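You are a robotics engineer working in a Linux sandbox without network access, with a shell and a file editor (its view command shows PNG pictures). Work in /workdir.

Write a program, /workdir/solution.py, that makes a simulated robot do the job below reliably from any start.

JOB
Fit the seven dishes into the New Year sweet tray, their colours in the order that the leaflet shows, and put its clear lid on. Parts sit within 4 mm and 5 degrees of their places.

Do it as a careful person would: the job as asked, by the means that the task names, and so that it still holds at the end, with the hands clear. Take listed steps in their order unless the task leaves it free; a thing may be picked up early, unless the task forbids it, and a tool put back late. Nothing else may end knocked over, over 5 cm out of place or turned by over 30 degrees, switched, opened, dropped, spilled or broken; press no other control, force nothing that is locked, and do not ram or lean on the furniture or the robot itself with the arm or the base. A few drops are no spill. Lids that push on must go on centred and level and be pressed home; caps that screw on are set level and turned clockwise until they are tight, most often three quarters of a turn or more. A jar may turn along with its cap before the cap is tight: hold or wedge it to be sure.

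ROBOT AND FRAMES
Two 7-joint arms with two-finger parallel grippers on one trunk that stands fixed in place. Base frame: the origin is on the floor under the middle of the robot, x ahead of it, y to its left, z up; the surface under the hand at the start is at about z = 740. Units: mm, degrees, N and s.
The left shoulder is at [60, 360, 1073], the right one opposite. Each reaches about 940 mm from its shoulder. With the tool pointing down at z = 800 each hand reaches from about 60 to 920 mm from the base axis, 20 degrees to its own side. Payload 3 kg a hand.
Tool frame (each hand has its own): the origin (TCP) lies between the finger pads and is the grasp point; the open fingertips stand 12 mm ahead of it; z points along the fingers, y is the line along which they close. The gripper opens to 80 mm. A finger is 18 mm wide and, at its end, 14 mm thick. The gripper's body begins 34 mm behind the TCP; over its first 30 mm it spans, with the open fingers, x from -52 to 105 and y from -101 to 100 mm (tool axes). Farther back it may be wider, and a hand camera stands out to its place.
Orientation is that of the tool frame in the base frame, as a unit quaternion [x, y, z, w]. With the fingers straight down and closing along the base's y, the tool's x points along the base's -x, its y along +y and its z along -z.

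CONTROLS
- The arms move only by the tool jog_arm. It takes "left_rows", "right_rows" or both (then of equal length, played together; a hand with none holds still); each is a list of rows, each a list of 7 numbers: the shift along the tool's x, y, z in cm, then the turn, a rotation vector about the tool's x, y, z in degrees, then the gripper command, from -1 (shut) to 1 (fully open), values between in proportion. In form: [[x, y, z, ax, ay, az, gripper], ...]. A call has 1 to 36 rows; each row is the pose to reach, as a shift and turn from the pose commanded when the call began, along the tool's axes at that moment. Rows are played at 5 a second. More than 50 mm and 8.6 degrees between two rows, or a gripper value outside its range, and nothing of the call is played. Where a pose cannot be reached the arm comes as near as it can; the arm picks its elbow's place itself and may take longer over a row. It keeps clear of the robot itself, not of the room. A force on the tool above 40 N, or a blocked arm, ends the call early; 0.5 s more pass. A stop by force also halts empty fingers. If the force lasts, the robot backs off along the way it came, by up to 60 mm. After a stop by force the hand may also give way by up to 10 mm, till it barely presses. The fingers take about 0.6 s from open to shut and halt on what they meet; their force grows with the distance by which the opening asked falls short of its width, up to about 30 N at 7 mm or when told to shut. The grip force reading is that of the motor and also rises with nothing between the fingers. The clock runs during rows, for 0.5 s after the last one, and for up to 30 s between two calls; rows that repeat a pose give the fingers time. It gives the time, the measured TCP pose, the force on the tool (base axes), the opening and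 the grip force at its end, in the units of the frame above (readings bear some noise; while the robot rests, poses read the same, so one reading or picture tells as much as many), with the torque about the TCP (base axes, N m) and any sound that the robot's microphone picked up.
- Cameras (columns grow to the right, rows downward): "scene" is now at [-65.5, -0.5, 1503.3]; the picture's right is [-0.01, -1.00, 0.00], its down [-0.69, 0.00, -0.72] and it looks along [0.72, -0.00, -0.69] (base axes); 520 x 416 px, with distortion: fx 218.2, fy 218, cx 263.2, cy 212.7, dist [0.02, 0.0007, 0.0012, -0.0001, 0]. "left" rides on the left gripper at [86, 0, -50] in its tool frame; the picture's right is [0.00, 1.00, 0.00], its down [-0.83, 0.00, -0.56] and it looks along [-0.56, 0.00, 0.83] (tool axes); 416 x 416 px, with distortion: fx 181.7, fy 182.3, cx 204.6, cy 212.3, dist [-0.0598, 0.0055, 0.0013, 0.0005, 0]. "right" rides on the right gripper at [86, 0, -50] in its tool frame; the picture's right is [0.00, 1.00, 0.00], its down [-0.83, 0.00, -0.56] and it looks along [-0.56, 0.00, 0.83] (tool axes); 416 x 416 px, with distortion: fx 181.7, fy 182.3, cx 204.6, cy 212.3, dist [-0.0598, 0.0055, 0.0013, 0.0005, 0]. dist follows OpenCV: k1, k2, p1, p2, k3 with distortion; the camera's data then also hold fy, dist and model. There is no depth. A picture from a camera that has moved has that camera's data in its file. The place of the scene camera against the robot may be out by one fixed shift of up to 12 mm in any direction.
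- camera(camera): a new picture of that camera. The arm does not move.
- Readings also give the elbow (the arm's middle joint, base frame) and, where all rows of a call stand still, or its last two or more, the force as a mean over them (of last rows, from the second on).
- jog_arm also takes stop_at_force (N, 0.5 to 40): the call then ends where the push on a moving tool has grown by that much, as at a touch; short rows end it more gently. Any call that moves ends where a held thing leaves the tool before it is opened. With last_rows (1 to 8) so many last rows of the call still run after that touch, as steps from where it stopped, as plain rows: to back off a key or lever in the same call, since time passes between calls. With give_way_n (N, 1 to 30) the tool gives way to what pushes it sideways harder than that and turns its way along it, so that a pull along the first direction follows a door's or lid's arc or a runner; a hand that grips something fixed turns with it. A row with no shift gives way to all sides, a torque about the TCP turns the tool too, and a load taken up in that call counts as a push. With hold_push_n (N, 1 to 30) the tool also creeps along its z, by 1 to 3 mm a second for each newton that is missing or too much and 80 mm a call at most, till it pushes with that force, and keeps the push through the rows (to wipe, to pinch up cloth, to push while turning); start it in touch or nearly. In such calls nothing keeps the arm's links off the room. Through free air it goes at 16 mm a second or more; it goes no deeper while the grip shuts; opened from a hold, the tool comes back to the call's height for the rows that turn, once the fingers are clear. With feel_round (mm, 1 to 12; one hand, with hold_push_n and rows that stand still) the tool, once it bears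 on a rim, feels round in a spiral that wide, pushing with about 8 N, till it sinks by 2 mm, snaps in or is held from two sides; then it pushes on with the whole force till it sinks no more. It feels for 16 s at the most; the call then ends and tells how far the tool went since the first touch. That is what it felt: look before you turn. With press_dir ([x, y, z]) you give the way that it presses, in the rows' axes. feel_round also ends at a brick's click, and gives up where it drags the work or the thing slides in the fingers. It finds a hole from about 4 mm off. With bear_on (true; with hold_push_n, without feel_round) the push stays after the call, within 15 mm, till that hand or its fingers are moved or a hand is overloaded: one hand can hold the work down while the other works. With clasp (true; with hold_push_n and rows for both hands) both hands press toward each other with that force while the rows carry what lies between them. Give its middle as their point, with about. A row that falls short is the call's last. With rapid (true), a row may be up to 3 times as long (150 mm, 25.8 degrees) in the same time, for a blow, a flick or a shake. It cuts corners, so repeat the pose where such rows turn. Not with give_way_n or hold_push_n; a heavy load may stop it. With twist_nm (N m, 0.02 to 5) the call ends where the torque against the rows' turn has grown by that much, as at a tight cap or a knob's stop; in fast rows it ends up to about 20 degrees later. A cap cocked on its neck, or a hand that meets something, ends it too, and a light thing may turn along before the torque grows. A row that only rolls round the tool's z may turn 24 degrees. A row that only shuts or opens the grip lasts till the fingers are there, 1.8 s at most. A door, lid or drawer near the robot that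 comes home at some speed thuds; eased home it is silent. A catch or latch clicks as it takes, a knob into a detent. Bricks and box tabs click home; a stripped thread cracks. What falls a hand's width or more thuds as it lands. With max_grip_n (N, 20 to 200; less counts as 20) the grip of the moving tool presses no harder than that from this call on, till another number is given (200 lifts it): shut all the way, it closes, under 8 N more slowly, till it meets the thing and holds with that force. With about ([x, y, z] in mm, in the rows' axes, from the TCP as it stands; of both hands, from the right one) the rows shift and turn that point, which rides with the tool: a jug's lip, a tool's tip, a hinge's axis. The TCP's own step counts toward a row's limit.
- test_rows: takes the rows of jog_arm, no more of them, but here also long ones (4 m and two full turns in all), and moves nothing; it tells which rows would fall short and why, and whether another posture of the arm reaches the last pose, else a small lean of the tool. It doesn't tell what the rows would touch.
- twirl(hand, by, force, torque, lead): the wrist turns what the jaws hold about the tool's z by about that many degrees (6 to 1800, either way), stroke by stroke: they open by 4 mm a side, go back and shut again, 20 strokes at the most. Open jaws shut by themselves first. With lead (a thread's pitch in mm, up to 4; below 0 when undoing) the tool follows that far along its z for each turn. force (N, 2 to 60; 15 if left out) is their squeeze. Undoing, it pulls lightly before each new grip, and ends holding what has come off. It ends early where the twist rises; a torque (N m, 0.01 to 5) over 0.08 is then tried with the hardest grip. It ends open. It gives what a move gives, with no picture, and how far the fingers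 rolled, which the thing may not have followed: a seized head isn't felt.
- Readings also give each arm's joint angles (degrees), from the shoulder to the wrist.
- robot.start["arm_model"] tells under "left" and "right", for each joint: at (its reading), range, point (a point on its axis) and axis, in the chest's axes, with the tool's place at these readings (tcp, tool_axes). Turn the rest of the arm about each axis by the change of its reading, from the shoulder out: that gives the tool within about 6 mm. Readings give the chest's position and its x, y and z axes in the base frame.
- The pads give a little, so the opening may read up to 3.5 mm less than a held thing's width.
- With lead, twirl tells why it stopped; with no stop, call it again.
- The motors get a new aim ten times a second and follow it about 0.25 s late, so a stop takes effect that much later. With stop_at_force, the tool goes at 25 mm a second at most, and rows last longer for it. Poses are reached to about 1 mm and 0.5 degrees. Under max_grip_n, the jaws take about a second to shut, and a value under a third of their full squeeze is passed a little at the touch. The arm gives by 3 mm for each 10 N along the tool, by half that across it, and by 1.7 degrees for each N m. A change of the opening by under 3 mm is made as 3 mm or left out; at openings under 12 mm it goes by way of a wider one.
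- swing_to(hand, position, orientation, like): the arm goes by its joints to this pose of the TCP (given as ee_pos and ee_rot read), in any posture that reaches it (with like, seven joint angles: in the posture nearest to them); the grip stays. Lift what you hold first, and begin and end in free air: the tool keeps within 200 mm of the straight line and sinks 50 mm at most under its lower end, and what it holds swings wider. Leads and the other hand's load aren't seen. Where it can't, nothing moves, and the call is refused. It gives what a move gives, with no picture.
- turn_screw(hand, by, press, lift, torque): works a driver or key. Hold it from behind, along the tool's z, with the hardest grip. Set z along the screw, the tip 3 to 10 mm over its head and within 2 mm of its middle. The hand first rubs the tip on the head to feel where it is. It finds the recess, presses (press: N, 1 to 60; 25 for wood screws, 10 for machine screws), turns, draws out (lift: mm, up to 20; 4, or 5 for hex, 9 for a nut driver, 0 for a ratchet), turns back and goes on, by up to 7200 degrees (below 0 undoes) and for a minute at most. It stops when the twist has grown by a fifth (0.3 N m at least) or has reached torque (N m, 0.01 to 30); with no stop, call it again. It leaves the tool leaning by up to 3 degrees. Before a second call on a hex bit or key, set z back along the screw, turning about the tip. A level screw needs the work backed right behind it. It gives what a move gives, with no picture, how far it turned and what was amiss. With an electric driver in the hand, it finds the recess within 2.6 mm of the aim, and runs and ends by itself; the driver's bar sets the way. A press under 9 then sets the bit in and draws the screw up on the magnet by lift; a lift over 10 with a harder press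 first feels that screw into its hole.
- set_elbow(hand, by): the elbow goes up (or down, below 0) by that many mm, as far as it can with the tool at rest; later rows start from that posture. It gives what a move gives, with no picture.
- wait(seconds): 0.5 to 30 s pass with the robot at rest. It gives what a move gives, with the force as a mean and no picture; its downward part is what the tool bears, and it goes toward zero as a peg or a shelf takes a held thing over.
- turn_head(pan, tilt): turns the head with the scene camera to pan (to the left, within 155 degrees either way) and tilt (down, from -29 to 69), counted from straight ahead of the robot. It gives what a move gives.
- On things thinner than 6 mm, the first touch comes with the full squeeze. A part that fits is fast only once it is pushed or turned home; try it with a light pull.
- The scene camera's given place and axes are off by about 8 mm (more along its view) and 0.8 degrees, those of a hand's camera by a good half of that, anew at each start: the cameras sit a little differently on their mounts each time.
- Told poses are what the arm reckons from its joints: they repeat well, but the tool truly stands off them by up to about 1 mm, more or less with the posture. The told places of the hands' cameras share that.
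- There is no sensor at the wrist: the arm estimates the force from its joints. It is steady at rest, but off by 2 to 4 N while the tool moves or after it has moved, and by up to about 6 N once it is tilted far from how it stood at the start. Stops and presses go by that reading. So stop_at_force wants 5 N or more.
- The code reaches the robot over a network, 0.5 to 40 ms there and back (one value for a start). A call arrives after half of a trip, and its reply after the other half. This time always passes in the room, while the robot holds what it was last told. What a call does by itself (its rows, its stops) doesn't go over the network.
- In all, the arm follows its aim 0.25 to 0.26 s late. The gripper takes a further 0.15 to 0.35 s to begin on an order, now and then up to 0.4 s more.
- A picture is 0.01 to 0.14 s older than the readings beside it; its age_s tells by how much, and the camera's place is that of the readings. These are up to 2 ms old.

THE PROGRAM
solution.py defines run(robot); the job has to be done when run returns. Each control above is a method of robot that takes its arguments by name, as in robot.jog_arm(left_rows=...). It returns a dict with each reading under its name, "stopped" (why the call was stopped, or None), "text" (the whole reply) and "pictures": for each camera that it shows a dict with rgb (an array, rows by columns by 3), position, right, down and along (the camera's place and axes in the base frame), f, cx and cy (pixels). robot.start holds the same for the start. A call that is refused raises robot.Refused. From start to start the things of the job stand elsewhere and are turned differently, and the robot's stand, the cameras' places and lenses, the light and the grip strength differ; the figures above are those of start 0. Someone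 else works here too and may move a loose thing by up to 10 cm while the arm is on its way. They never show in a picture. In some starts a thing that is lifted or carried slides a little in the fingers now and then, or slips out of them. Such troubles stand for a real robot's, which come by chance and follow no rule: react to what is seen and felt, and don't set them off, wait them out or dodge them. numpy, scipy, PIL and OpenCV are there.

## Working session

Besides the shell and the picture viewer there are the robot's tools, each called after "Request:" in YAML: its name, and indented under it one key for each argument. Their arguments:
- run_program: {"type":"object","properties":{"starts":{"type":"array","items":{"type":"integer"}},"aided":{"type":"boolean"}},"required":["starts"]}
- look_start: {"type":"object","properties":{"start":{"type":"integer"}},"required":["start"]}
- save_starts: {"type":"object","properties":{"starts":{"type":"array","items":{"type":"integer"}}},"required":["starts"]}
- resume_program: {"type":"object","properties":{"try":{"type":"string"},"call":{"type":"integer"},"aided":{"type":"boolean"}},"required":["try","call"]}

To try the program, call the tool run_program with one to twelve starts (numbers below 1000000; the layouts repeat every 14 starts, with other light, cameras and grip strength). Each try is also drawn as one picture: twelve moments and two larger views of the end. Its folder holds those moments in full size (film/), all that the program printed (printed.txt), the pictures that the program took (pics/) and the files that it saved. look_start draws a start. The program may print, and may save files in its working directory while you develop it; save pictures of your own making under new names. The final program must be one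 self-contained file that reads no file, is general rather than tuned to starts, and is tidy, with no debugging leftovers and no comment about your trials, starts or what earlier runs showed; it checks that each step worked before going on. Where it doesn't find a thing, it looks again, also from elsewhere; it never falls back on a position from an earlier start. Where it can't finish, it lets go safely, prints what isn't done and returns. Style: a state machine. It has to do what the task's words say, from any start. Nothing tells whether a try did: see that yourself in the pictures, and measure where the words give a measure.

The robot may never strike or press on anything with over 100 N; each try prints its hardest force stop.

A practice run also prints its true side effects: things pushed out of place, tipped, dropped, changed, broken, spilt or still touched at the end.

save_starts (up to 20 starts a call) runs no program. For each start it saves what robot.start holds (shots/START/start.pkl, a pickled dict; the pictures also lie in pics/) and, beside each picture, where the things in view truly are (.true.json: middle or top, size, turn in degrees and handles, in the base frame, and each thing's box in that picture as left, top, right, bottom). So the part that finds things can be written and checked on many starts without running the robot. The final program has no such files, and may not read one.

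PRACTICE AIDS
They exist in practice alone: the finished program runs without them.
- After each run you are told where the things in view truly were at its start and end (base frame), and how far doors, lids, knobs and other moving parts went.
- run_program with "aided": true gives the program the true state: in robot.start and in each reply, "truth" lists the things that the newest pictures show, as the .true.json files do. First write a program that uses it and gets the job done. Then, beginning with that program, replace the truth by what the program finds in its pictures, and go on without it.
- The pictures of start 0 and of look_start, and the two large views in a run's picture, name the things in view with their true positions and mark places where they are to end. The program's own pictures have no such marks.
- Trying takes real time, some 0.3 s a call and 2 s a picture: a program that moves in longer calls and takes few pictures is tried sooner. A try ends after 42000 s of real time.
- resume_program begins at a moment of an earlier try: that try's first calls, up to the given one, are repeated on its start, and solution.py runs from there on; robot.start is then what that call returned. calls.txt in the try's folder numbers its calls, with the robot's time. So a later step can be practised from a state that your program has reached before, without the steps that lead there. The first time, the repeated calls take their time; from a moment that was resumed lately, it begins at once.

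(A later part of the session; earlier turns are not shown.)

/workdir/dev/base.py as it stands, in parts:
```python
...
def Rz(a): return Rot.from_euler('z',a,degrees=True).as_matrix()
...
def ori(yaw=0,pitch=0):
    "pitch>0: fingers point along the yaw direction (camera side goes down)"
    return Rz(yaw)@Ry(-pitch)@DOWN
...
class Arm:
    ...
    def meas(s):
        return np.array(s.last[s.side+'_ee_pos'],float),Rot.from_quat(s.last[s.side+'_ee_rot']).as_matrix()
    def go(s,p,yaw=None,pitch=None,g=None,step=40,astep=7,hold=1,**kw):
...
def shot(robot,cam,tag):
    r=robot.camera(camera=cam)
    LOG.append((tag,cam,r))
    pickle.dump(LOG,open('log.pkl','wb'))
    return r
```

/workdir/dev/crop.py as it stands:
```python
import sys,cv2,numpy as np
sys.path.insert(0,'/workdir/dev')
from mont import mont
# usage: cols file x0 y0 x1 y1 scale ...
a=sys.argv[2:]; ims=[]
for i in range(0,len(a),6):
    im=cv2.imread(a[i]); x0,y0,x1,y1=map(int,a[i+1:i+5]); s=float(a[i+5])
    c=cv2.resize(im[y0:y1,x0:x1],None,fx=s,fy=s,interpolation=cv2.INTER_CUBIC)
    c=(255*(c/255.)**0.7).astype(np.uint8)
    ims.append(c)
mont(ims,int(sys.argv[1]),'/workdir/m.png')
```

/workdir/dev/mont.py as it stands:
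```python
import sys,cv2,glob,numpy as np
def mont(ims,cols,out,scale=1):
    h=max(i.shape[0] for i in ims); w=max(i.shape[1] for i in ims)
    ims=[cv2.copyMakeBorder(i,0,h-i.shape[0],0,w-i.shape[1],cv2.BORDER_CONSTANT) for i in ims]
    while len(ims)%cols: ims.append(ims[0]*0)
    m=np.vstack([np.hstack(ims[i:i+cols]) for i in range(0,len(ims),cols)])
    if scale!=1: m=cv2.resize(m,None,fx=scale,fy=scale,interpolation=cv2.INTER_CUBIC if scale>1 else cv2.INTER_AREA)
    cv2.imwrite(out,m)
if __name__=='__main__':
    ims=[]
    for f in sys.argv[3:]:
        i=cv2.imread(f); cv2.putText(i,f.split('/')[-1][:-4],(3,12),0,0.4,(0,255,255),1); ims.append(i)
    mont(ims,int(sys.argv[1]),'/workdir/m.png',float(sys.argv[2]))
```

View /workdir/m.png

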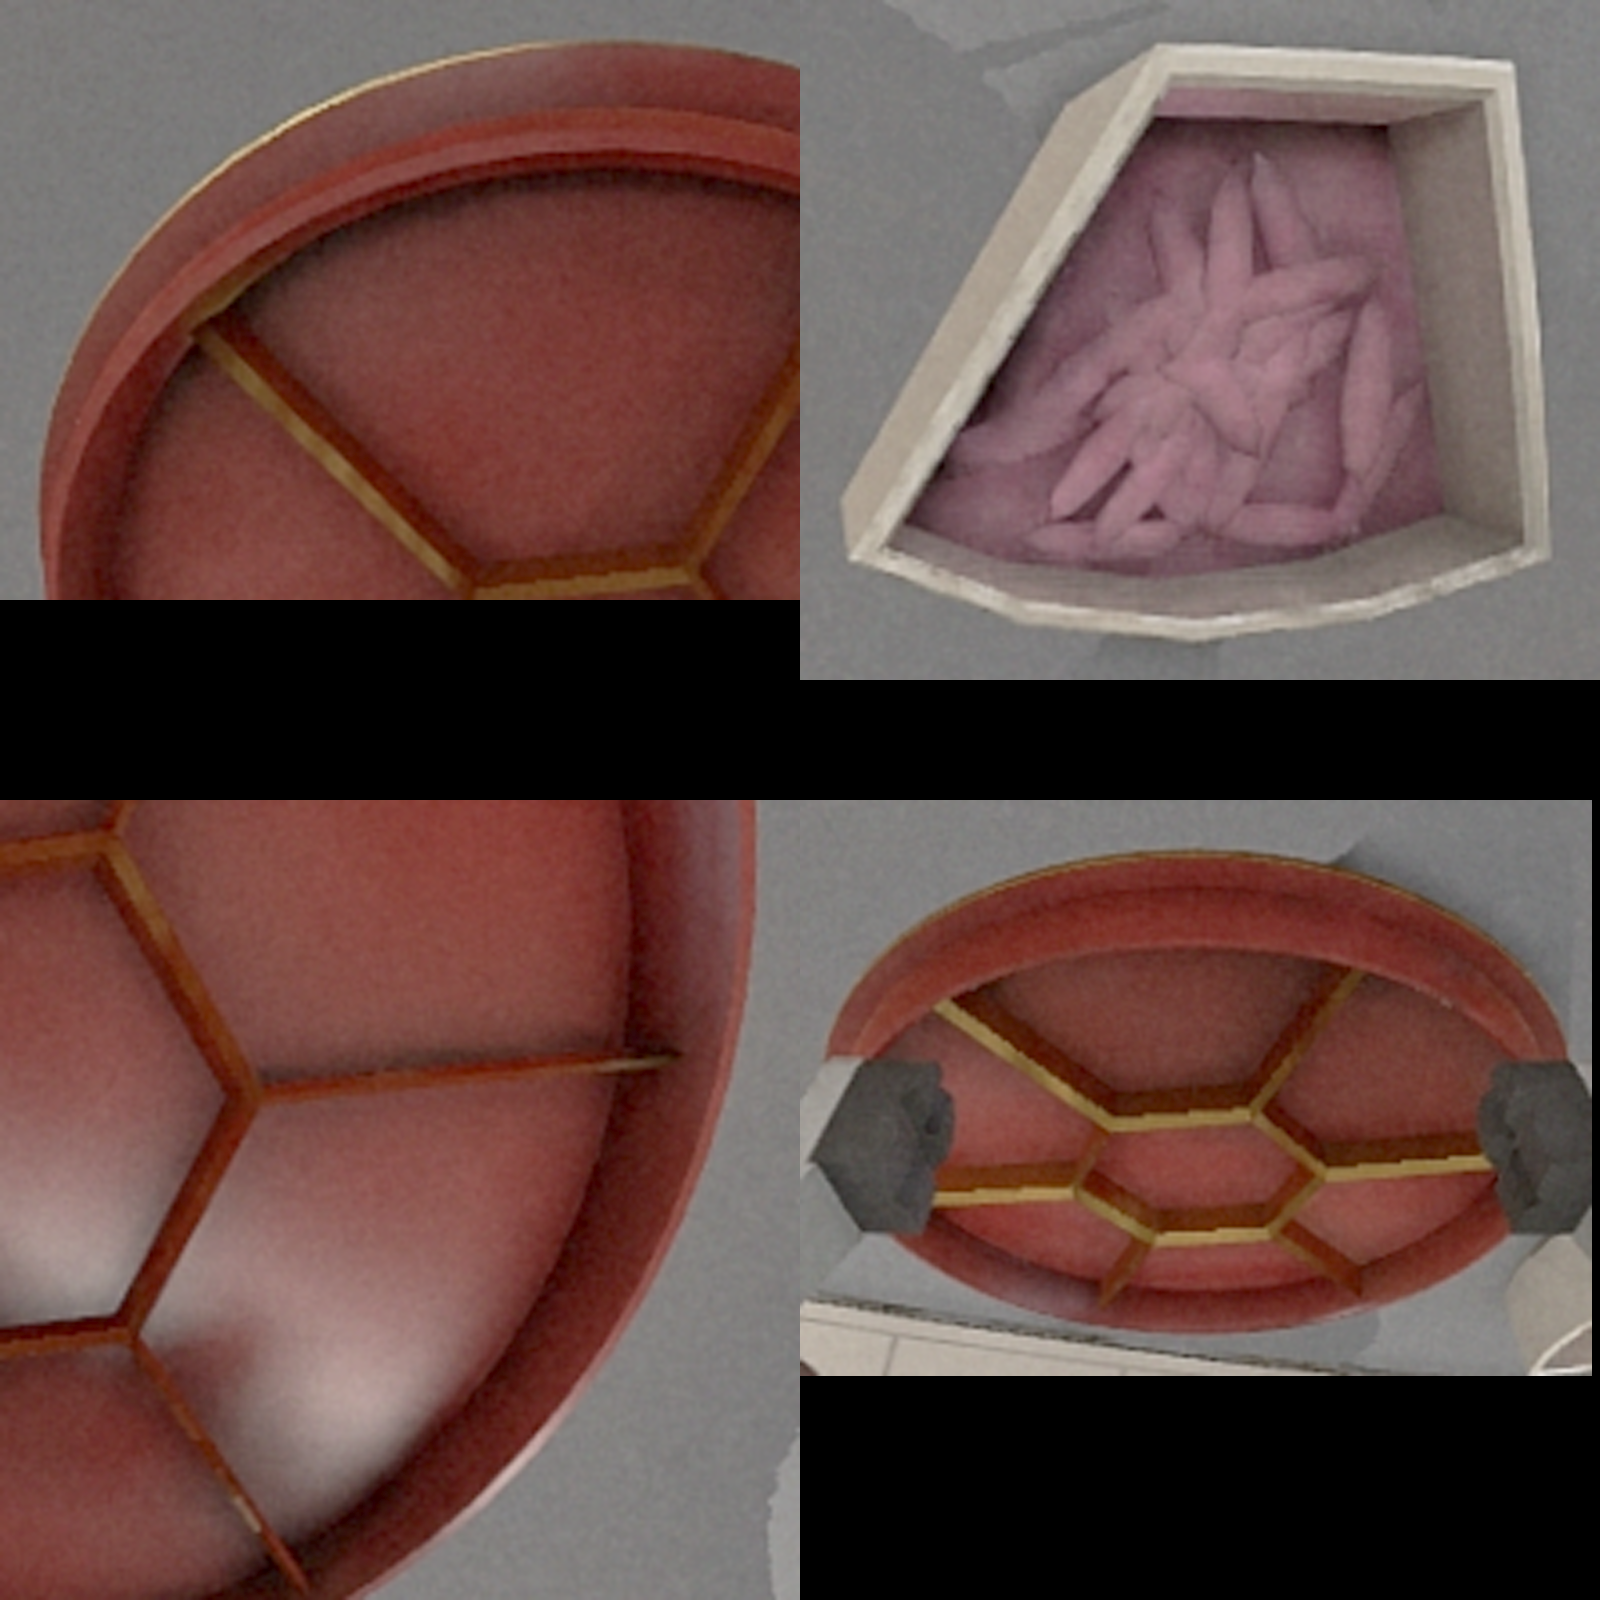

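```bash
cd /workdir; cat > dev/geo.py <<'E'
import numpy as np, cv2, pickle
from scipy.spatial.transform import Rotation as Rot
from scipy.optimize import least_squares
from scipy.ndimage import map_coordinates
class Cam:
    def __init__(s,p):
        s.rgb=p['rgb']; s.p0=np.array(p['position'],float); R=np.array([p['right'],p['down'],p['along']],float).T
        u,_,v=np.linalg.svd(R); s.R0=u@v; s.K=(p['f'],p['fy'],p['cx'],p['cy']); s.d=np.array(p['dist']); s.fix(np.zeros(6))
    def fix(s,c):
        s.p=s.p0+s.R0@c[:3]; s.R=s.R0@Rot.from_rotvec(c[3:6],degrees=True).as_matrix()
    def proj(s,P):
        q=(np.asarray(P,float)-s.p)@s.R; z=np.maximum(q[...,2],1); x=q[...,0]/z; y=q[...,1]/z; r=x*x+y*y; k1,k2,p1,p2,k3=s.d
        f=1+r*(k1+r*(k2+r*k3))
        return np.stack([s.K[0]*(x*f+2*p1*x*y+p2*(r+2*x*x))+s.K[2],s.K[1]*(y*f+p1*(r+2*y*y)+2*p2*x*y)+s.K[3]],-1)
    def ray(s,uv):
        K=np.array([[s.K[0],0,s.K[2]],[0,s.K[1],s.K[3]],[0,0,1]])
        n=cv2.undistortPointsIter(np.array(uv,float).reshape(-1,1,2),K,s.d,None,None,(3,50,1e-9)).reshape(-1,2)
        return np.c_[n,np.ones(len(n))]@s.R.T
    def hit(s,uv,z):
        d=s.ray(uv); return s.p+d*((z-s.p[2])/d[:,2])[:,None]
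    def top(s,c,z,half,res):
        g=np.arange(-half,half+res/2,res); X,Y=np.meshgrid(c[0]-g,c[1]-g,indexing='ij')
        uv=s.proj(np.stack([X,Y,X*0+z],-1)).astype(np.float32)
        return cv2.remap(s.rgb,uv[...,0],uv[...,1],cv2.INTER_CUBIC)
def rz(a):
    a=np.radians(a); return np.array([[np.cos(a),-np.sin(a),0],[np.sin(a),np.cos(a),0],[0,0,1]])
def sector(rin,ro,g):
    a=np.radians(30)-np.arcsin(g/ro); y=rin*np.tan(np.radians(30))-g/np.cos(np.radians(30))
    V=[(rin,-y)]+[(ro*np.cos(t),ro*np.sin(t)) for t in np.linspace(-a,a,5)]+[(rin,y)]
    return np.array(V)
def hexa(ap):
    t=np.radians(np.arange(6)*60+30); return np.c_[np.cos(t),np.sin(t)]*ap/np.cos(np.radians(30))
def inset(V,t):
    e=np.roll(V,-1,0)-V; e/=np.linalg.norm(e,axis=1)[:,None]; n=np.c_[-e[:,1],e[:,0]]; m=np.roll(n,1,0)
    return V+t*(n+m)/(1+(n*m).sum(1))[:,None]
E
cat > dev/m1.py <<'E'
import sys; sys.path.insert(0,'/workdir/dev')
from geo import *
from mont import mont
L=pickle.load(open('/workdir/runs/004_start0/log.pkl','rb'))
cams=[Cam(r['pictures'][c]) for t,c,r in L]
ids=[3,4,5,6,7,8,9,10,11,12,19,18]
obj=[('h',604,-345,-65),('s',593,-174,-159),('s',605,-40,22),('s',808,147,-89)]
# params: cam 6, rin,ro,g,ap,t, dz, objs
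x=np.r_[np.zeros(6),34,94,2.3,29.5,2.6,0,np.array([o[1:] for o in obj],float).ravel()]
def pts(x,k):
    rin,ro,g,ap,t,dz=x[6:12]; px,py,yaw=x[12+3*k:15+3*k]
    V=hexa(ap) if obj[k][0]=='h' else sector(rin,ro,g)-[(rin+ro)/2,0]
    P=[];N=[]
    for W,sg in((V,1),(inset(V,t),-1)):
        for i in range(len(W)):
            a,b=W[i],W[(i+1)%len(W)]; n=4 if (obj[k][0]=='s' and 1<=i<=4) else 8
            e=(b-a)/np.linalg.norm(b-a)
            for f in np.linspace(0.15,0.85,n): P.append([*(a+f*(b-a)),33]); N.append([e[0]*sg,e[1]*sg,0])
    R=rz(yaw); return np.array(P)@R.T+[px,py,740],np.array(N)@R.T
use=[(i,k) for i in range(len(cams)) for k in range(4) if np.linalg.norm(cams[i].p-[*obj[k][1:3],773])<215]
def measure(x,rng):
    M=[]
    for i,k in use:
        c=cams[i]; c.fix(x[:6]); P,T=pts(x,k); u=c.proj(P); t=c.proj(P+T)-u; t/=np.linalg.norm(t,axis=1)[:,None]; n=np.c_[t[:,1],-t[:,0]]
        ok=(u[:,0]>8)&(u[:,0]<407)&(u[:,1]>8)&(u[:,1]<268+60*(abs(u[:,0]-205)<55))
        if ok.mean()<0.5: continue
        g=c.rgb.astype(float).mean(2); s=np.arange(-rng-1,rng+1.01,0.25)
        pr=sum(map_coordinates(g,(u[:,None]+n[:,None]*s[:,None]+t[:,None]*o)[...,::-1].transpose(2,0,1),order=1) for o in(-1,0,1))/3
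        d=(pr[:,4:]-pr[:,:-4]); s2=s[2:-2]; j=np.clip(d.argmax(1),1,len(s2)-2); r=np.arange(len(d))
        a,b,e=d[r,j-1],d[r,j],d[r,j+1]; off=s2[j]+0.25*np.clip((a-e)/(2*(a-2*b+e)-1e-9),-1,1)
        ok&=(b>12)&(abs(off)<rng)
        M.append((i,k,ok,u+n*off[:,None],n))
    return M
def res(x,M):
    out=[]
    for i,k,ok,q,n in M:
        cams[i].fix(x[:6]); out.append((((cams[i].proj(pts(x,k)[0])-q)*n).sum(1))[ok])
    return np.concatenate(out)
for rng in(9,8,6,4,3,2,1.5,1.5):
    M=measure(x,rng); x0=x.copy()
    w=np.zeros(len(x)); w[6:12]=10 if rng>4 else 0.01
    x=least_squares(lambda x:np.r_[res(x,M),w*(x-x0)],x,loss='soft_l1',f_scale=0.5,max_nfev=8).x
    r=res(x,M); print(rng,len(r),np.median(abs(r)).round(2),x[:12].round(2))
print(x[12:].reshape(-1,3).round(1)); np.save('/workdir/dev/x1.npy',x)
ims=[]
for i,k,ok,q,n in M:
    c=cams[i]; c.fix(x[:6]); im=c.top(x[12+3*k:14+3*k],773,55,0.4)[...,::-1].copy()
    for p in pts(x,k)[0]: cv2.circle(im,(int(round((x[13+3*k]-p[1]+55)/.4)),int(round((x[12+3*k]-p[0]+55)/.4))),1,(0,255,0),-1)
    ims.append(im)
mont(ims[:15],5,'/workdir/m.png')
E
time python3 dev/m1.py
```

```text
9 964 0.86 [-0.3   0.36  4.63  0.43 -0.29 -0.48 33.97 94.11  2.22 29.9   2.86  0.  ]
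8 960 0.58 [-3.500e-01 -4.000e-02  5.140e+00  1.600e-01  1.000e-02 -3.000e-02
  3.399e+01  9.412e+01  2.140e+00  2.958e+01  2.870e+00  0.000e+00]
6 956 0.48 [-1.14 -0.75  5.66 -0.2   0.38 -0.2  34.01 94.01  2.34 29.47  2.83  0.  ]
4 949 0.47 [-9.700e-01 -6.800e-01  5.690e+00 -1.300e-01  3.200e-01 -7.000e-02
  3.408e+01  9.390e+01  2.390e+00  2.936e+01  2.740e+00  0.000e+00]
3 941 0.46 [-0.82 -0.71  5.74 -0.15  0.23 -0.12 34.12 93.83  2.4  29.32  2.7   0.  ]
2 941 0.44 [-0.83 -0.72  5.72 -0.16  0.24 -0.1  34.33 94.06  2.49 29.35  2.72  0.  ]
1.5 907 0.41 [-0.81 -0.62  5.7  -0.13  0.23 -0.1  33.37 93.23  2.   29.39  2.78 -0.  ]
1.5 891 0.39 [-0.82 -0.54  5.67 -0.11  0.23 -0.12 34.25 94.16  2.46 29.39  2.82 -0.  ]
[[ 603.6 -346.3  -65.5]
 [ 593.3 -175.3 -159.4]
 [ 605.2  -40.9   21.6]
 [ 808.   147.   -89. ]]/workdir/dev/geo.py:28: RuntimeWarning: invalid value encountered in arcsin
  a=np.radians(30)-np.arcsin(g/ro); y=rin*np.tan(np.radians(30))-g/np.cos(np.radians(30))

real	0m4.449s
user	0m5.626s
sys	0m0.225s
```

View /workdir/m.png

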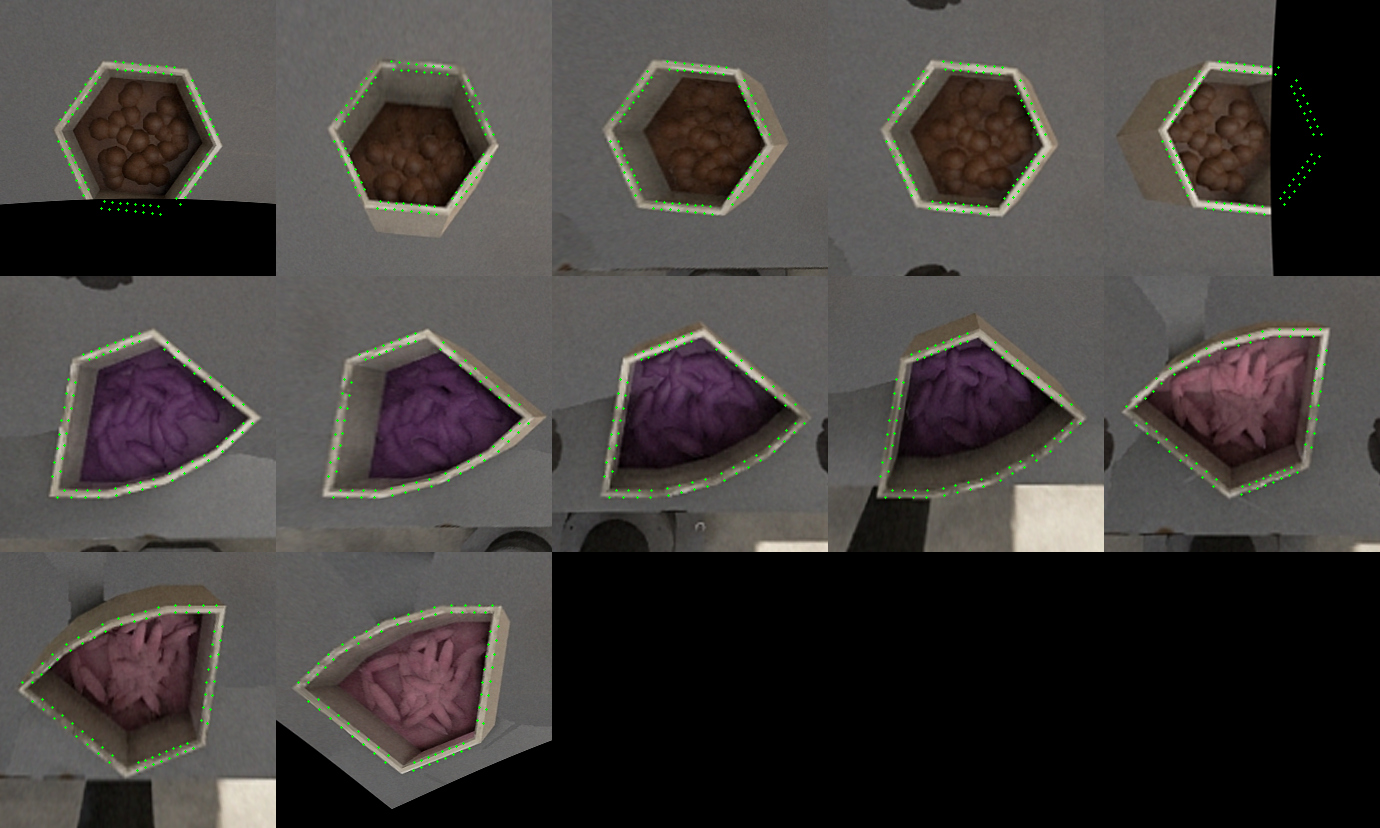

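```bash
cd /workdir; python3 -c "import matplotlib; print(matplotlib.__version__)"; P=runs/004_start0/pics; python3 dev/crop.py 3 $P/050_right.png 340 130 400 190 8 $P/050_right.png 275 25 335 85 8 $P/013_right.png 165 150 235 210 8 $P/058_right.png 240 0 416 70 3 $P/058_right.png 180 280 235 335 8 $P/061_right.png 175 165 235 225 8
```

```text
Traceback (most recent call last):
  File "<string>", line 1, in <module>
    import matplotlib; print(matplotlib.__version__)
    ^^^^^^^^^^^^^^^^^
ModuleNotFoundError: No module named 'matplotlib'
```

View /workdir/m.png

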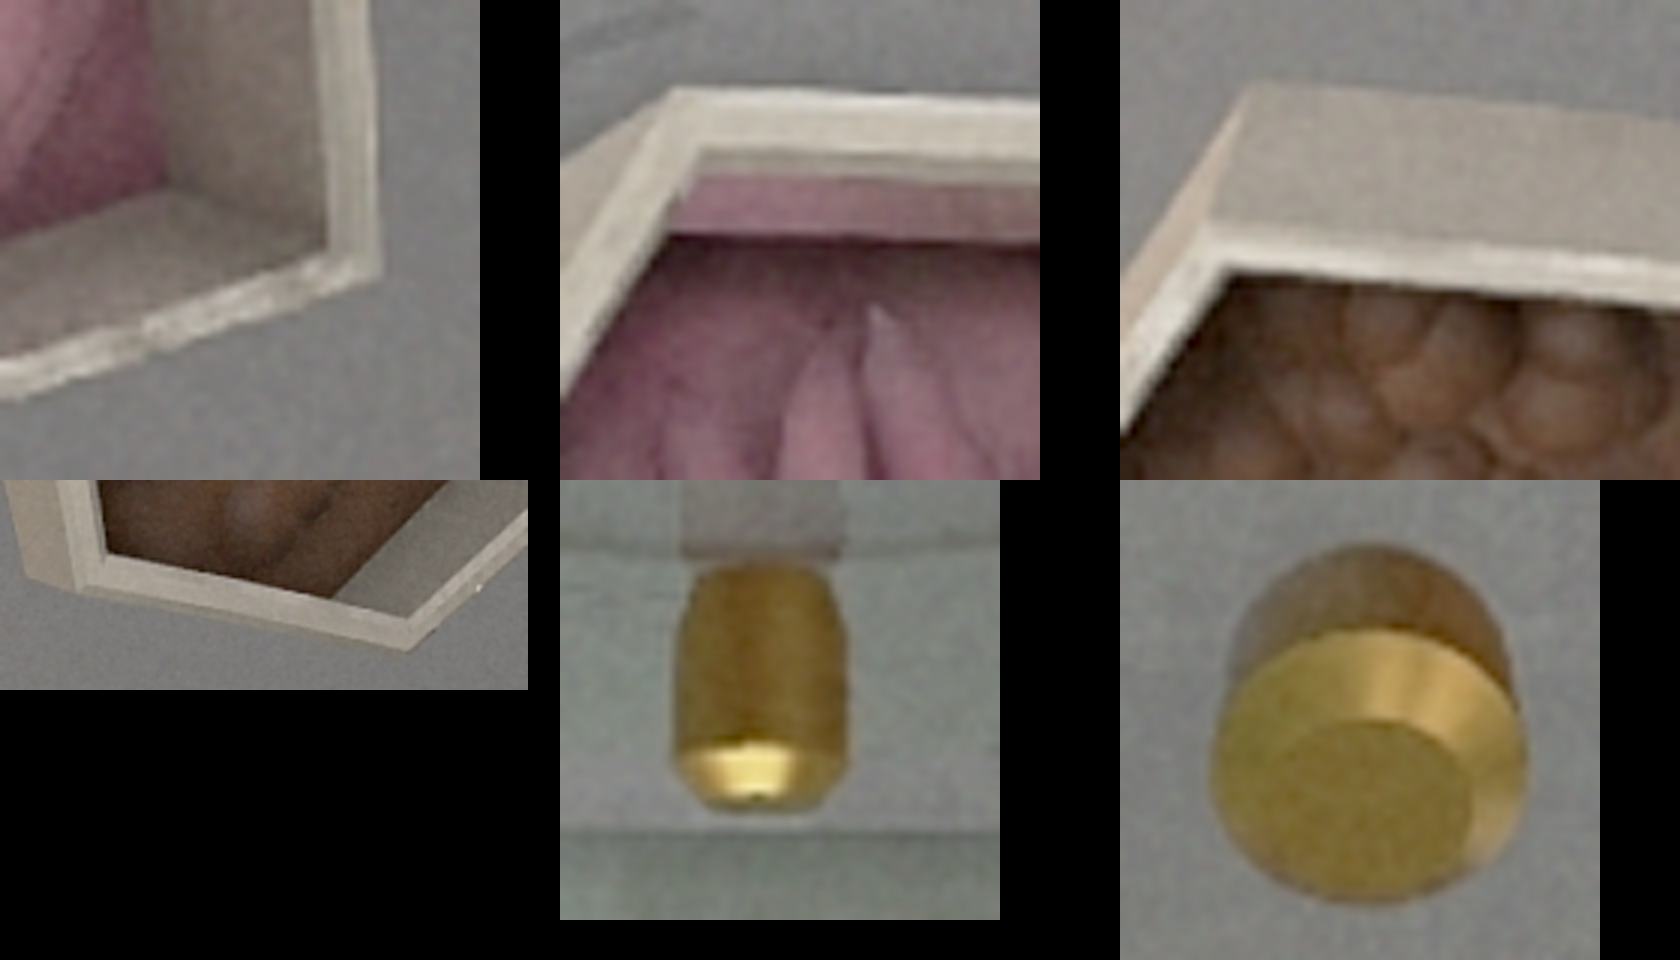

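```bash
cd /workdir; cat > dev/m2.py <<'E'
import sys; sys.path.insert(0,'/workdir/dev')
from geo import *
from mont import mont
np.set_printoptions(suppress=True,linewidth=200)
L=pickle.load(open('/workdir/runs/004_start0/log.pkl','rb'))
cams=[Cam(r['pictures'][c]) for t,c,r in L]
obj=[('h',604,-345,-65),('s',593,-174,-159),('s',605,-40,22),('s',808,147,-89)]
use=[(i,k) for i in range(len(cams)) for k in range(4) if np.linalg.norm(cams[i].p-[*obj[k][1:3],773])<260]
# centre line: rin, yin, xo(corner), yo, xm, ym, ro, ap, bead r
x=np.r_[-0.8,-0.6,5.7,-.1,.2,-.1, 35.5,16,81.7,43.5,89.7,22.8,92.7,28,1.4,np.array([o[1:] for o in obj],float).ravel(),np.zeros(3*len(cams))]
def pts(x,k,c):
    rin,yin,xo,yo,xm,ym,ro,ap,rr=x[6:15]; px,py,yaw=x[15+3*k:18+3*k]
    W=hexa(ap) if obj[k][0]=='h' else np.array([(rin,-yin),(xo,-yo),(xm,-ym),(ro,0),(xm,ym),(xo,yo),(rin,yin)])-[(rin+ro)/2,0]
    P=[];N=[]
    for i in range(len(W)):
        a,b=W[i],W[(i+1)%len(W)]; n=4 if (obj[k][0]=='s' and 1<=i<=4) else 8
        e=(b-a)/np.linalg.norm(b-a)
        for f in np.linspace(0.15,0.85,n): P.append([*(a+f*(b-a)),31.5]); N.append([e[0],e[1],0])
    R=rz(yaw); P=np.array(P)@R.T+[px,py,740]; T=np.array(N)@R.T
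    s=np.cross(P-c.p,T); s/=np.linalg.norm(s,axis=1)[:,None]
    return np.r_[P-s*rr,P+s*rr],np.r_[T,-T]
def setc(x,i):
    c=cams[i]; c.fix(x[:6]); c.p=c.p+x[27+3*i:30+3*i]; return c
def measure(x,rng):
    M=[]
    for i,k in use:
        c=setc(x,i); P,T=pts(x,k,c); u=c.proj(P); t=c.proj(P+T)-u; t/=np.linalg.norm(t,axis=1)[:,None]; n=np.c_[t[:,1],-t[:,0]]
        h=len(u)//2; sg=np.sign(((u[h:]-u[:h])*n[:h]).sum(1)); n=n*np.r_[sg,sg][:,None]
        ok=(u[:,0]>8)&(u[:,0]<407)&(u[:,1]>8)&(u[:,1]<268+60*(abs(u[:,0]-205)<55))
        if ok.mean()<0.5: continue
        g=c.rgb.astype(float).mean(2); s=np.arange(-rng-1,rng+1.01,0.25)
        pr=sum(map_coordinates(g,(u[:,None]+n[:,None]*s[:,None]+t[:,None]*o)[...,::-1].transpose(2,0,1),order=1) for o in(-1,0,1))/3
        d=(pr[:,4:]-pr[:,:-4]); s2=s[2:-2]; j=np.clip(d.argmax(1),1,len(s2)-2); r=np.arange(len(d))
        a,b,e=d[r,j-1],d[r,j],d[r,j+1]; off=s2[j]+0.25*np.clip((a-e)/(2*(a-2*b+e)-1e-9),-1,1)
        ok&=(b>12)&(abs(off)<rng)
        M.append((i,k,ok,u+n*off[:,None],n))
    return M
def res(x,M):
    out=[]
    for i,k,ok,q,n in M:
        c=setc(x,i); out.append((((c.proj(pts(x,k,c)[0])-q)*n).sum(1))[ok])
    return out
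for rng in(4,3,2,1.5,1.5):
    M=measure(x,rng); x0=x.copy()
    x=least_squares(lambda x:np.r_[np.concatenate(res(x,M)),x[27:]*2,(x-x0)*0.01],x,loss='soft_l1',f_scale=0.5,max_nfev=6).x
    r=np.concatenate(res(x,M)); print(rng,len(r),np.median(abs(r)).round(2),x[:15].round(2))
print(x[15:27].reshape(-1,3).round(1)); print(x[27:].reshape(-1,3).round(1).T); np.save('/workdir/dev/x2.npy',x)
print([round(float(np.median(abs(r))),2) for r in res(x,M)])
E
time python3 dev/m2.py
cat > dev/m3.py <<'E'
import sys; sys.path.insert(0,'/workdir/dev')
from geo import *
from mont import mont
L=pickle.load(open('/workdir/runs/004_start0/log.pkl','rb'))
cams=[Cam(r['pictures'][c]) for t,c,r in L]
x=np.load('/workdir/dev/x2.npy')
# (r,z) plane stack: each picture's ray colours painted in the radial plane facing the camera
ims=[]
C=np.array([785,-29.7])
for i in (11,12,15,17,18,19):
    c=cams[i]; c.fix(x[:6]); d=c.p[:2]-C; a0=np.arctan2(d[1],d[0])
    row=[]
    for side in (0,np.pi):
        r,z=np.meshgrid(np.arange(88,114,0.1),np.arange(28,-2,-0.1)); acc=0
        for da in np.radians(np.linspace(-4,4,15)):
            a=a0+side+da
            uv=c.proj(np.stack([C[0]+r*np.cos(a),C[1]+r*np.sin(a),740+z],-1)).astype(np.float32)
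            acc=acc+cv2.remap(c.rgb,uv[...,0],uv[...,1],cv2.INTER_CUBIC).astype(float)/15
        im=np.clip(acc[...,::-1]*1.9,0,255).astype(np.uint8).copy()
        for rr in range(90,114,5):
            for zz in range(0,28,5): cv2.circle(im,((rr-88)*10,(28-zz)*10),1,(255,255,255),-1)
        row.append(im)
    ims.append(np.vstack(row))
mont(ims,6,'/workdir/m.png')
E
python3 dev/m3.py
```

```text
4 1317 0.39 [-1.32 -0.52  6.43  0.13  0.32 -0.35 35.37 16.18 81.85 43.33 89.75 22.83 92.63 28.15  1.35]
3 1341 0.25 [-1.07 -0.17  6.83  0.33  0.27 -0.26 35.58 16.23 81.79 42.93 89.71 22.78 92.52 28.03  1.29]
2 1321 0.23 [-0.88 -0.31  7.28  0.36  0.22 -0.18 35.69 16.17 81.77 42.82 89.7  22.47 92.45 27.94  1.27]
1.5 1230 0.21 [-0.92 -0.33  7.02  0.33  0.19 -0.17 35.61 16.22 81.78 42.91 89.77 22.42 92.44 28.01  1.3 ]
1.5 1259 0.21 [-0.91 -0.21  7.17  0.37  0.22 -0.19 35.7  16.21 81.77 42.85 89.73 22.42 92.41 27.97  1.31]
[[ 603.9 -346.5  -65.5]
 [ 593.4 -175.2 -159.4]
 [ 605.6  -40.7   21.6]
 [ 808.9  147.2  -88.8]]
[[ 0.   0.   0.  -0.1 -0.3  0.   0.3 -0.  -0.  -0.9  0.4 -0.8  0.7 -0.  -0.  -0.  -0.  -0.  -0.   0.1  0.   0.   0.   0.   0. ]
 [ 0.1  0.1  0.1 -0.1 -0.1 -0.7  1.1  1.3 -0.6 -0.1 -0.  -0.   0.   0.  -0.  -0.  -0.  -0.  -0.   0.1  0.   0.   0.   0.   0. ]
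 [ 0.1  0.1  0.1 -0.1 -0.1 -0.4 -0.6 -0.  -0.  -0.2  0.2  0.  -0.2 -0.  -0.   0.  -0.  -0.  -0.   0.   0.   0.   0.   0.   0. ]]
[0.13, 0.12, 0.13, 0.24, 0.33, 0.28, 0.17, 0.2, 0.22, 0.32, 0.22, 0.27, 0.32, 0.21, 0.25, 0.18, 0.2]
real	0m11.665s
user	0m14.007s
sys	0m0.064s
```

View /workdir/m.png

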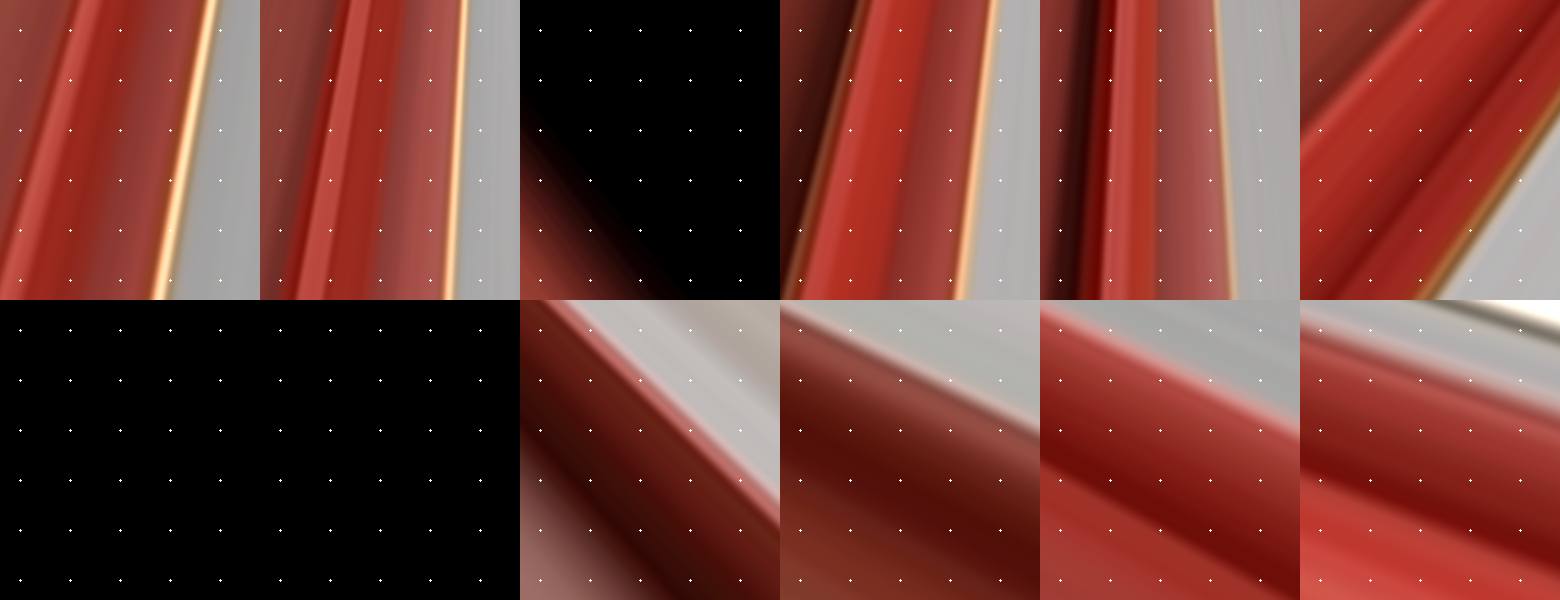

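```bash
cd /workdir; cat > dev/m4.py <<'E'
import sys; sys.path.insert(0,'/workdir/dev')
from geo import *
from mont import mont
L=pickle.load(open('/workdir/runs/004_start0/log.pkl','rb'))
cams=[Cam(r['pictures'][c]) for t,c,r in L]
x=np.load('/workdir/dev/x2.npy')
for c in cams: c.fix(x[:6])
def sl(c,C,a,r0,r1,z0,z1,span=6,gain=1.9,k=10):
    r,z=np.meshgrid(np.arange(r0,r1,1/k),np.arange(z1,z0,-1/k)); acc=0; a=np.radians(a)
    for t in np.linspace(-span,span,9):
        uv=c.proj(np.stack([C[0]+r*np.cos(a)-t*np.sin(a),C[1]+r*np.sin(a)+t*np.cos(a),740+z],-1)).astype(np.float32)
        acc=acc+cv2.remap(c.rgb,uv[...,0],uv[...,1],cv2.INTER_CUBIC).astype(float)/9
    im=np.clip(acc[...,::-1]*gain,0,255).astype(np.uint8).copy()
    for rr in range(int(np.ceil(r0/5))*5,r1,5):
        for zz in range(int(np.ceil(z0/5))*5,z1,5): cv2.circle(im,((rr-r0)*k,(z1-zz)*k),2 if zz%10==0 and rr%10==0 else 1,(255,255,255),-1)
    return im
C=np.array([785,-29.7])
ims=[sl(cams[i],C,a,20,44,-2,22) for i,a in((19,208),(19,28),(18,208),(18,28),(15,28),(15,208))]
# inner wall of hex dish and pink: far walls
ims+=[sl(cams[4],[603.9,-346.5],-5.5,15,39,10,34,gain=1.5),sl(cams[5],[603.9,-346.5],54.5,15,39,10,34,gain=1.5)]
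K=np.array([820,-381.5])
for i in (21,22,23):
    d=cams[i].p[:2]-K; ims.append(sl(cams[i],K,np.degrees(np.arctan2(d[1],d[0]))+90,-20,20,36,76,span=0,k=6,gain=1.3))
ims.append(cv2.resize(cams[24].top(K,802,20,1/6)[...,::-1],(240,240)))
mont(ims,6,'/workdir/m.png')
E
python3 dev/m4.py
```

```text
(no output)
```

View /workdir/m.png

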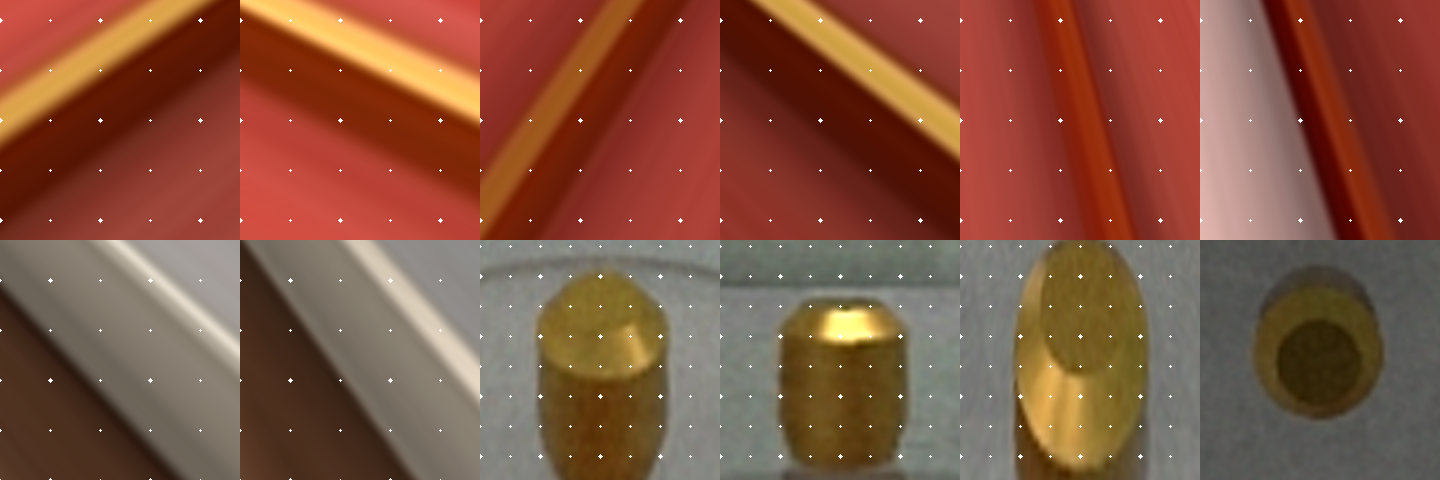

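```bash
cd /workdir
cat > dev/e3.py <<'E'
def run(robot):
    R=Arm(robot,'right')
    def v(tag): shot(robot,'right',tag)
    def probe(xy,z0,z1,yaw):
        R.go([*xy,800],yaw,0,-1); R.go([*xy,z0]); R.go([*xy,z1],step=0.8,stop_at_force=5); print('  tip',R.meas()[0][2]-12); R.go([*xy,800])
    R.go([600,-260,850],0,0,-1)
    probe([600,-260],760,745,0)
    probe([604,-345],785,760,0)
    probe([593,-174],785,760,0)
    probe([740,-50],770,748,0)
    # pinch the purple side wall
    def wall(c,yaw,sg,s):
        a=np.array([35.6-64,16.2*sg,0]); b=np.array([81.8-64,42.9*sg,0]); e=(b-a)/np.linalg.norm(b-a)
        return np.array([*c,0])+Rz(yaw)@(a+e*s), yaw+30*sg
    p,az=wall([593,-174],-159,1,26)
    az=az+180
    R.go([p[0],p[1],810],az,0,-0.5); v('pre')
    R.go([p[0],p[1],775],step=5,stop_at_force=8); v('in')
    R.go(R.p,g=-1,hold=4); v('grip')
    R.go([p[0],p[1],830],step=10); v('lift')
    R.go([p[0],p[1]-60,830],az+60); v('carry')
    R.go([p[0],p[1],830],az); v('carry')
    R.go([p[0],p[1],782]); R.go([p[0],p[1],770],step=0.8,stop_at_force=5); v('down')
    R.go(R.p,g=-0.6,hold=4); R.go([p[0],p[1],820]); v('free')
    # tilted, pink
    p,az=wall([605,-40],22,1,22)
    az=az+180-360*0
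    u=ori(az,-25)[:,2]
    t=np.array([p[0],p[1],765.5])-12*u
    R.go([p[0],p[1],850],az-60,0,-0.5)
    R.go(t+[0,0,35],az,-25); v('pre')
    R.go(t,step=5,stop_at_force=8); v('in')
    R.go(R.p,g=-1,hold=4); v('grip')
    R.go(t+[0,0,55],step=10); v('lift')
    R.go(t+[0,-60,55],az-60); v('carry')
    R.go(t+[0,0,55],az); v('carry')
    R.go(t+[0,0,7]); R.go(t+[0,0,-5],step=0.8,stop_at_force=5); v('down')
    R.go(R.p,g=-0.6,hold=4); R.go(t+[0,0,45]); v('free')
E
cat dev/base.py dev/e3.py > solution.py
```

```text
(no output)
```

Request:
run_program:
  starts: [0]

```text
start 0: the program ran to its end; ended at 76 s after 54 calls; force stops 0; side effects: none; picture: runs/005_start0/film.png
truly, at the start (base frame, mm): lacquer sweet tray middle [785.0, -29.0, 751.0], turned -92.0 degrees; melon seed dish middle [666.0, 147.0, 756.0], turned -104.0 degrees; candied ginger dish middle [899.0, 265.0, 756.0], turned 88.0 degrees; sweet potato dish middle [593.0, -174.0, 756.0], turned -159.0 degrees; candied kumquat dish middle [808.0, 147.0, 756.0], turned -89.0 degrees; winter melon dish middle [784.0, 314.0, 756.0], turned 117.0 degrees; candied coconut dish middle [605.0, -40.0, 756.0], turned 22.0 degrees; tamarind dish middle [604.0, -345.0, 756.0], turned -65.0 degrees; clear tray lid middle [820.0, -381.0, 773.0], turned -110.0 degrees
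truly, at the end (base frame, mm): lacquer sweet tray middle [785.0, -29.0, 751.0], turned -93.0 degrees; melon seed dish middle [666.0, 147.0, 756.0], turned -104.0 degrees; candied ginger dish middle [899.0, 265.0, 756.0], turned 88.0 degrees; sweet potato dish middle [593.0, -175.0, 756.0], turned -159.0 degrees; candied kumquat dish middle [808.0, 147.0, 756.0], turned -89.0 degrees; winter melon dish middle [784.0, 314.0, 756.0], turned 117.0 degrees; candied coconut dish middle [604.0, -39.0, 756.0], turned 22.0 degrees; tamarind dish middle [604.0, -345.0, 756.0], turned -65.0 degrees; clear tray lid middle [820.0, -381.0, 773.0], turned -110.0 degrees
0.9] [0.2 0.2 0.3] F [-1.3, -0.5, 0.5] w 2.4 29.9 J [  1  27  15 122 -12  32 -27] 
r [ 609.  -199.2  782. ] 51 0 m228 err [ 0.3 -1.  -0.5] [0.2 0.1 0.4] F [-0.4, 0.6, 0.4] w 2.4 29.8 J [  3  33  12 121 -15  27 -25] 
r [ 609.  -199.2  770. ] 51 0 m226 err [ 0.5 -1.1  4.3] [0.2 0.1 0.4] F [-1.5, 0.2, 1.2] w 2.4 30.2 J [  3  34  12 120 -15  27 -25] stopped in row 13 (right hand): the force on the tool changed by as much as was asked; the commanded pose now lies on the row's line, as far along as the tool got
r [ 609.5 -200.3  774.3] 51 0 m226 err [0. 0. 0.] [ 0.2  0.1 -0.1] F [-1.2, -0.1, 1.6] w 16.3 0.1 J [  3  34  12 120 -15  27 -25] 
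r [ 609.  -199.2  820. ] 51 0 m233 err [-0.7  0.7  0.2] [-0.4 -0.3 -0.1] F [0.1, -0.8, -0.4] w 16.3 0.1 J [  2  28  14 122 -13  31 -25] 
r [586.1 -18.3 850. ] 172 0 m180 err [ 0.3  0.4 -0.3] [-0.3 -0.3 -0.1] F [0.0, -0.6, -0.3] w 20.4 0.0 J [  -2   38   38  108  -33   45 -118] 
r [583.  -22.3 811.4] 232 -25 m247 err [-0.1 -0.  -0.2] [-0.2 -0.1 -0.2] F [0.3, 0.1, 1.5] w 20.4 0.0 J [ -10   43   35  118  -66    9 -154] 
r [583.  -22.3 776.4] 232 -25 m238 err [ 0.9  0.6 -0.3] [-0.1 -0.1 -0.3] F [0.6, 0.3, 0.9] w 20.4 0.1 J [  -5   47   29  115  -71    6 -149] 
r [583.  -22.3 776.4] 232 -25 m238 err [ 0.9  0.6 -0.3] [-0.1 -0.1 -0.3] F [0.1, 0.1, 1.6] w 2.5 30.3 J [  -5   47   29  115  -71    6 -149] 
r [583.  -22.3 831.4] 232 -25 m251 err [ 0.3  0.4 -0.6] [-0.2  0.  -0.3] F [0.7, 0.7, -0.7] w 2.5 29.9 J [ -12   41   38  120  -64   10 -156] 
r [583.  -82.3 831.4] 172 -25 m272 err [-0.   0.4  0. ] [-0.2 -0.1 -0. ] F [0.1, 1.1, 0.4] w 2.5 30.6 J [ 11  28  16 123 -71  21 -83] 
r [583.  -22.3 831.4] 232 -25 m251 err [-0.1  0.2 -0.7] [ 0.2 -0.3 -0.5] F [0.9, 1.0, -0.5] w 2.5 30.1 J [ -12   41   37  120  -63    9 -156] 
r [583.  -22.3 783.4] 232 -25 m240 err [ 0.3  0.6 -1.2] [ 0.2 -0.3 -0.5] F [0.0, 0.3, 1.9] w 2.5 30.2 J [  -4   46   28  116  -70    5 -149] 
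r [583.  -22.3 771.4] 232 -25 m236 err [-0.   0.6  4.8] [ 0.  -0.3 -0.5] F [-0.8, 1.8, 2.8] w 2.5 30.2 J [  -3   46   28  115  -71    4 -149] stopped in row 12 (right hand): the force on the tool changed by as much as was asked; the commanded pose now lies on the row's line, as far along as the tool got
r [583.  -21.7 776.2] 232 -25 m238 err [ 0.3 -0.2 -0.1] [-0.1  0.3  0.4] F [-0.7, 1.1, 1.6] w 15.6 0.1 J [  -5   47   29  115  -69    6 -152] 
r [583.  -22.3 821.4] 232 -25 m249 err [ 0.3 -0.3 -0.3] [-0.1  0.3  0.4] F [1.5, 0.4, 1.3] w 15.6 0.1 J [ -12   42   37  119  -63   10 -158]
```

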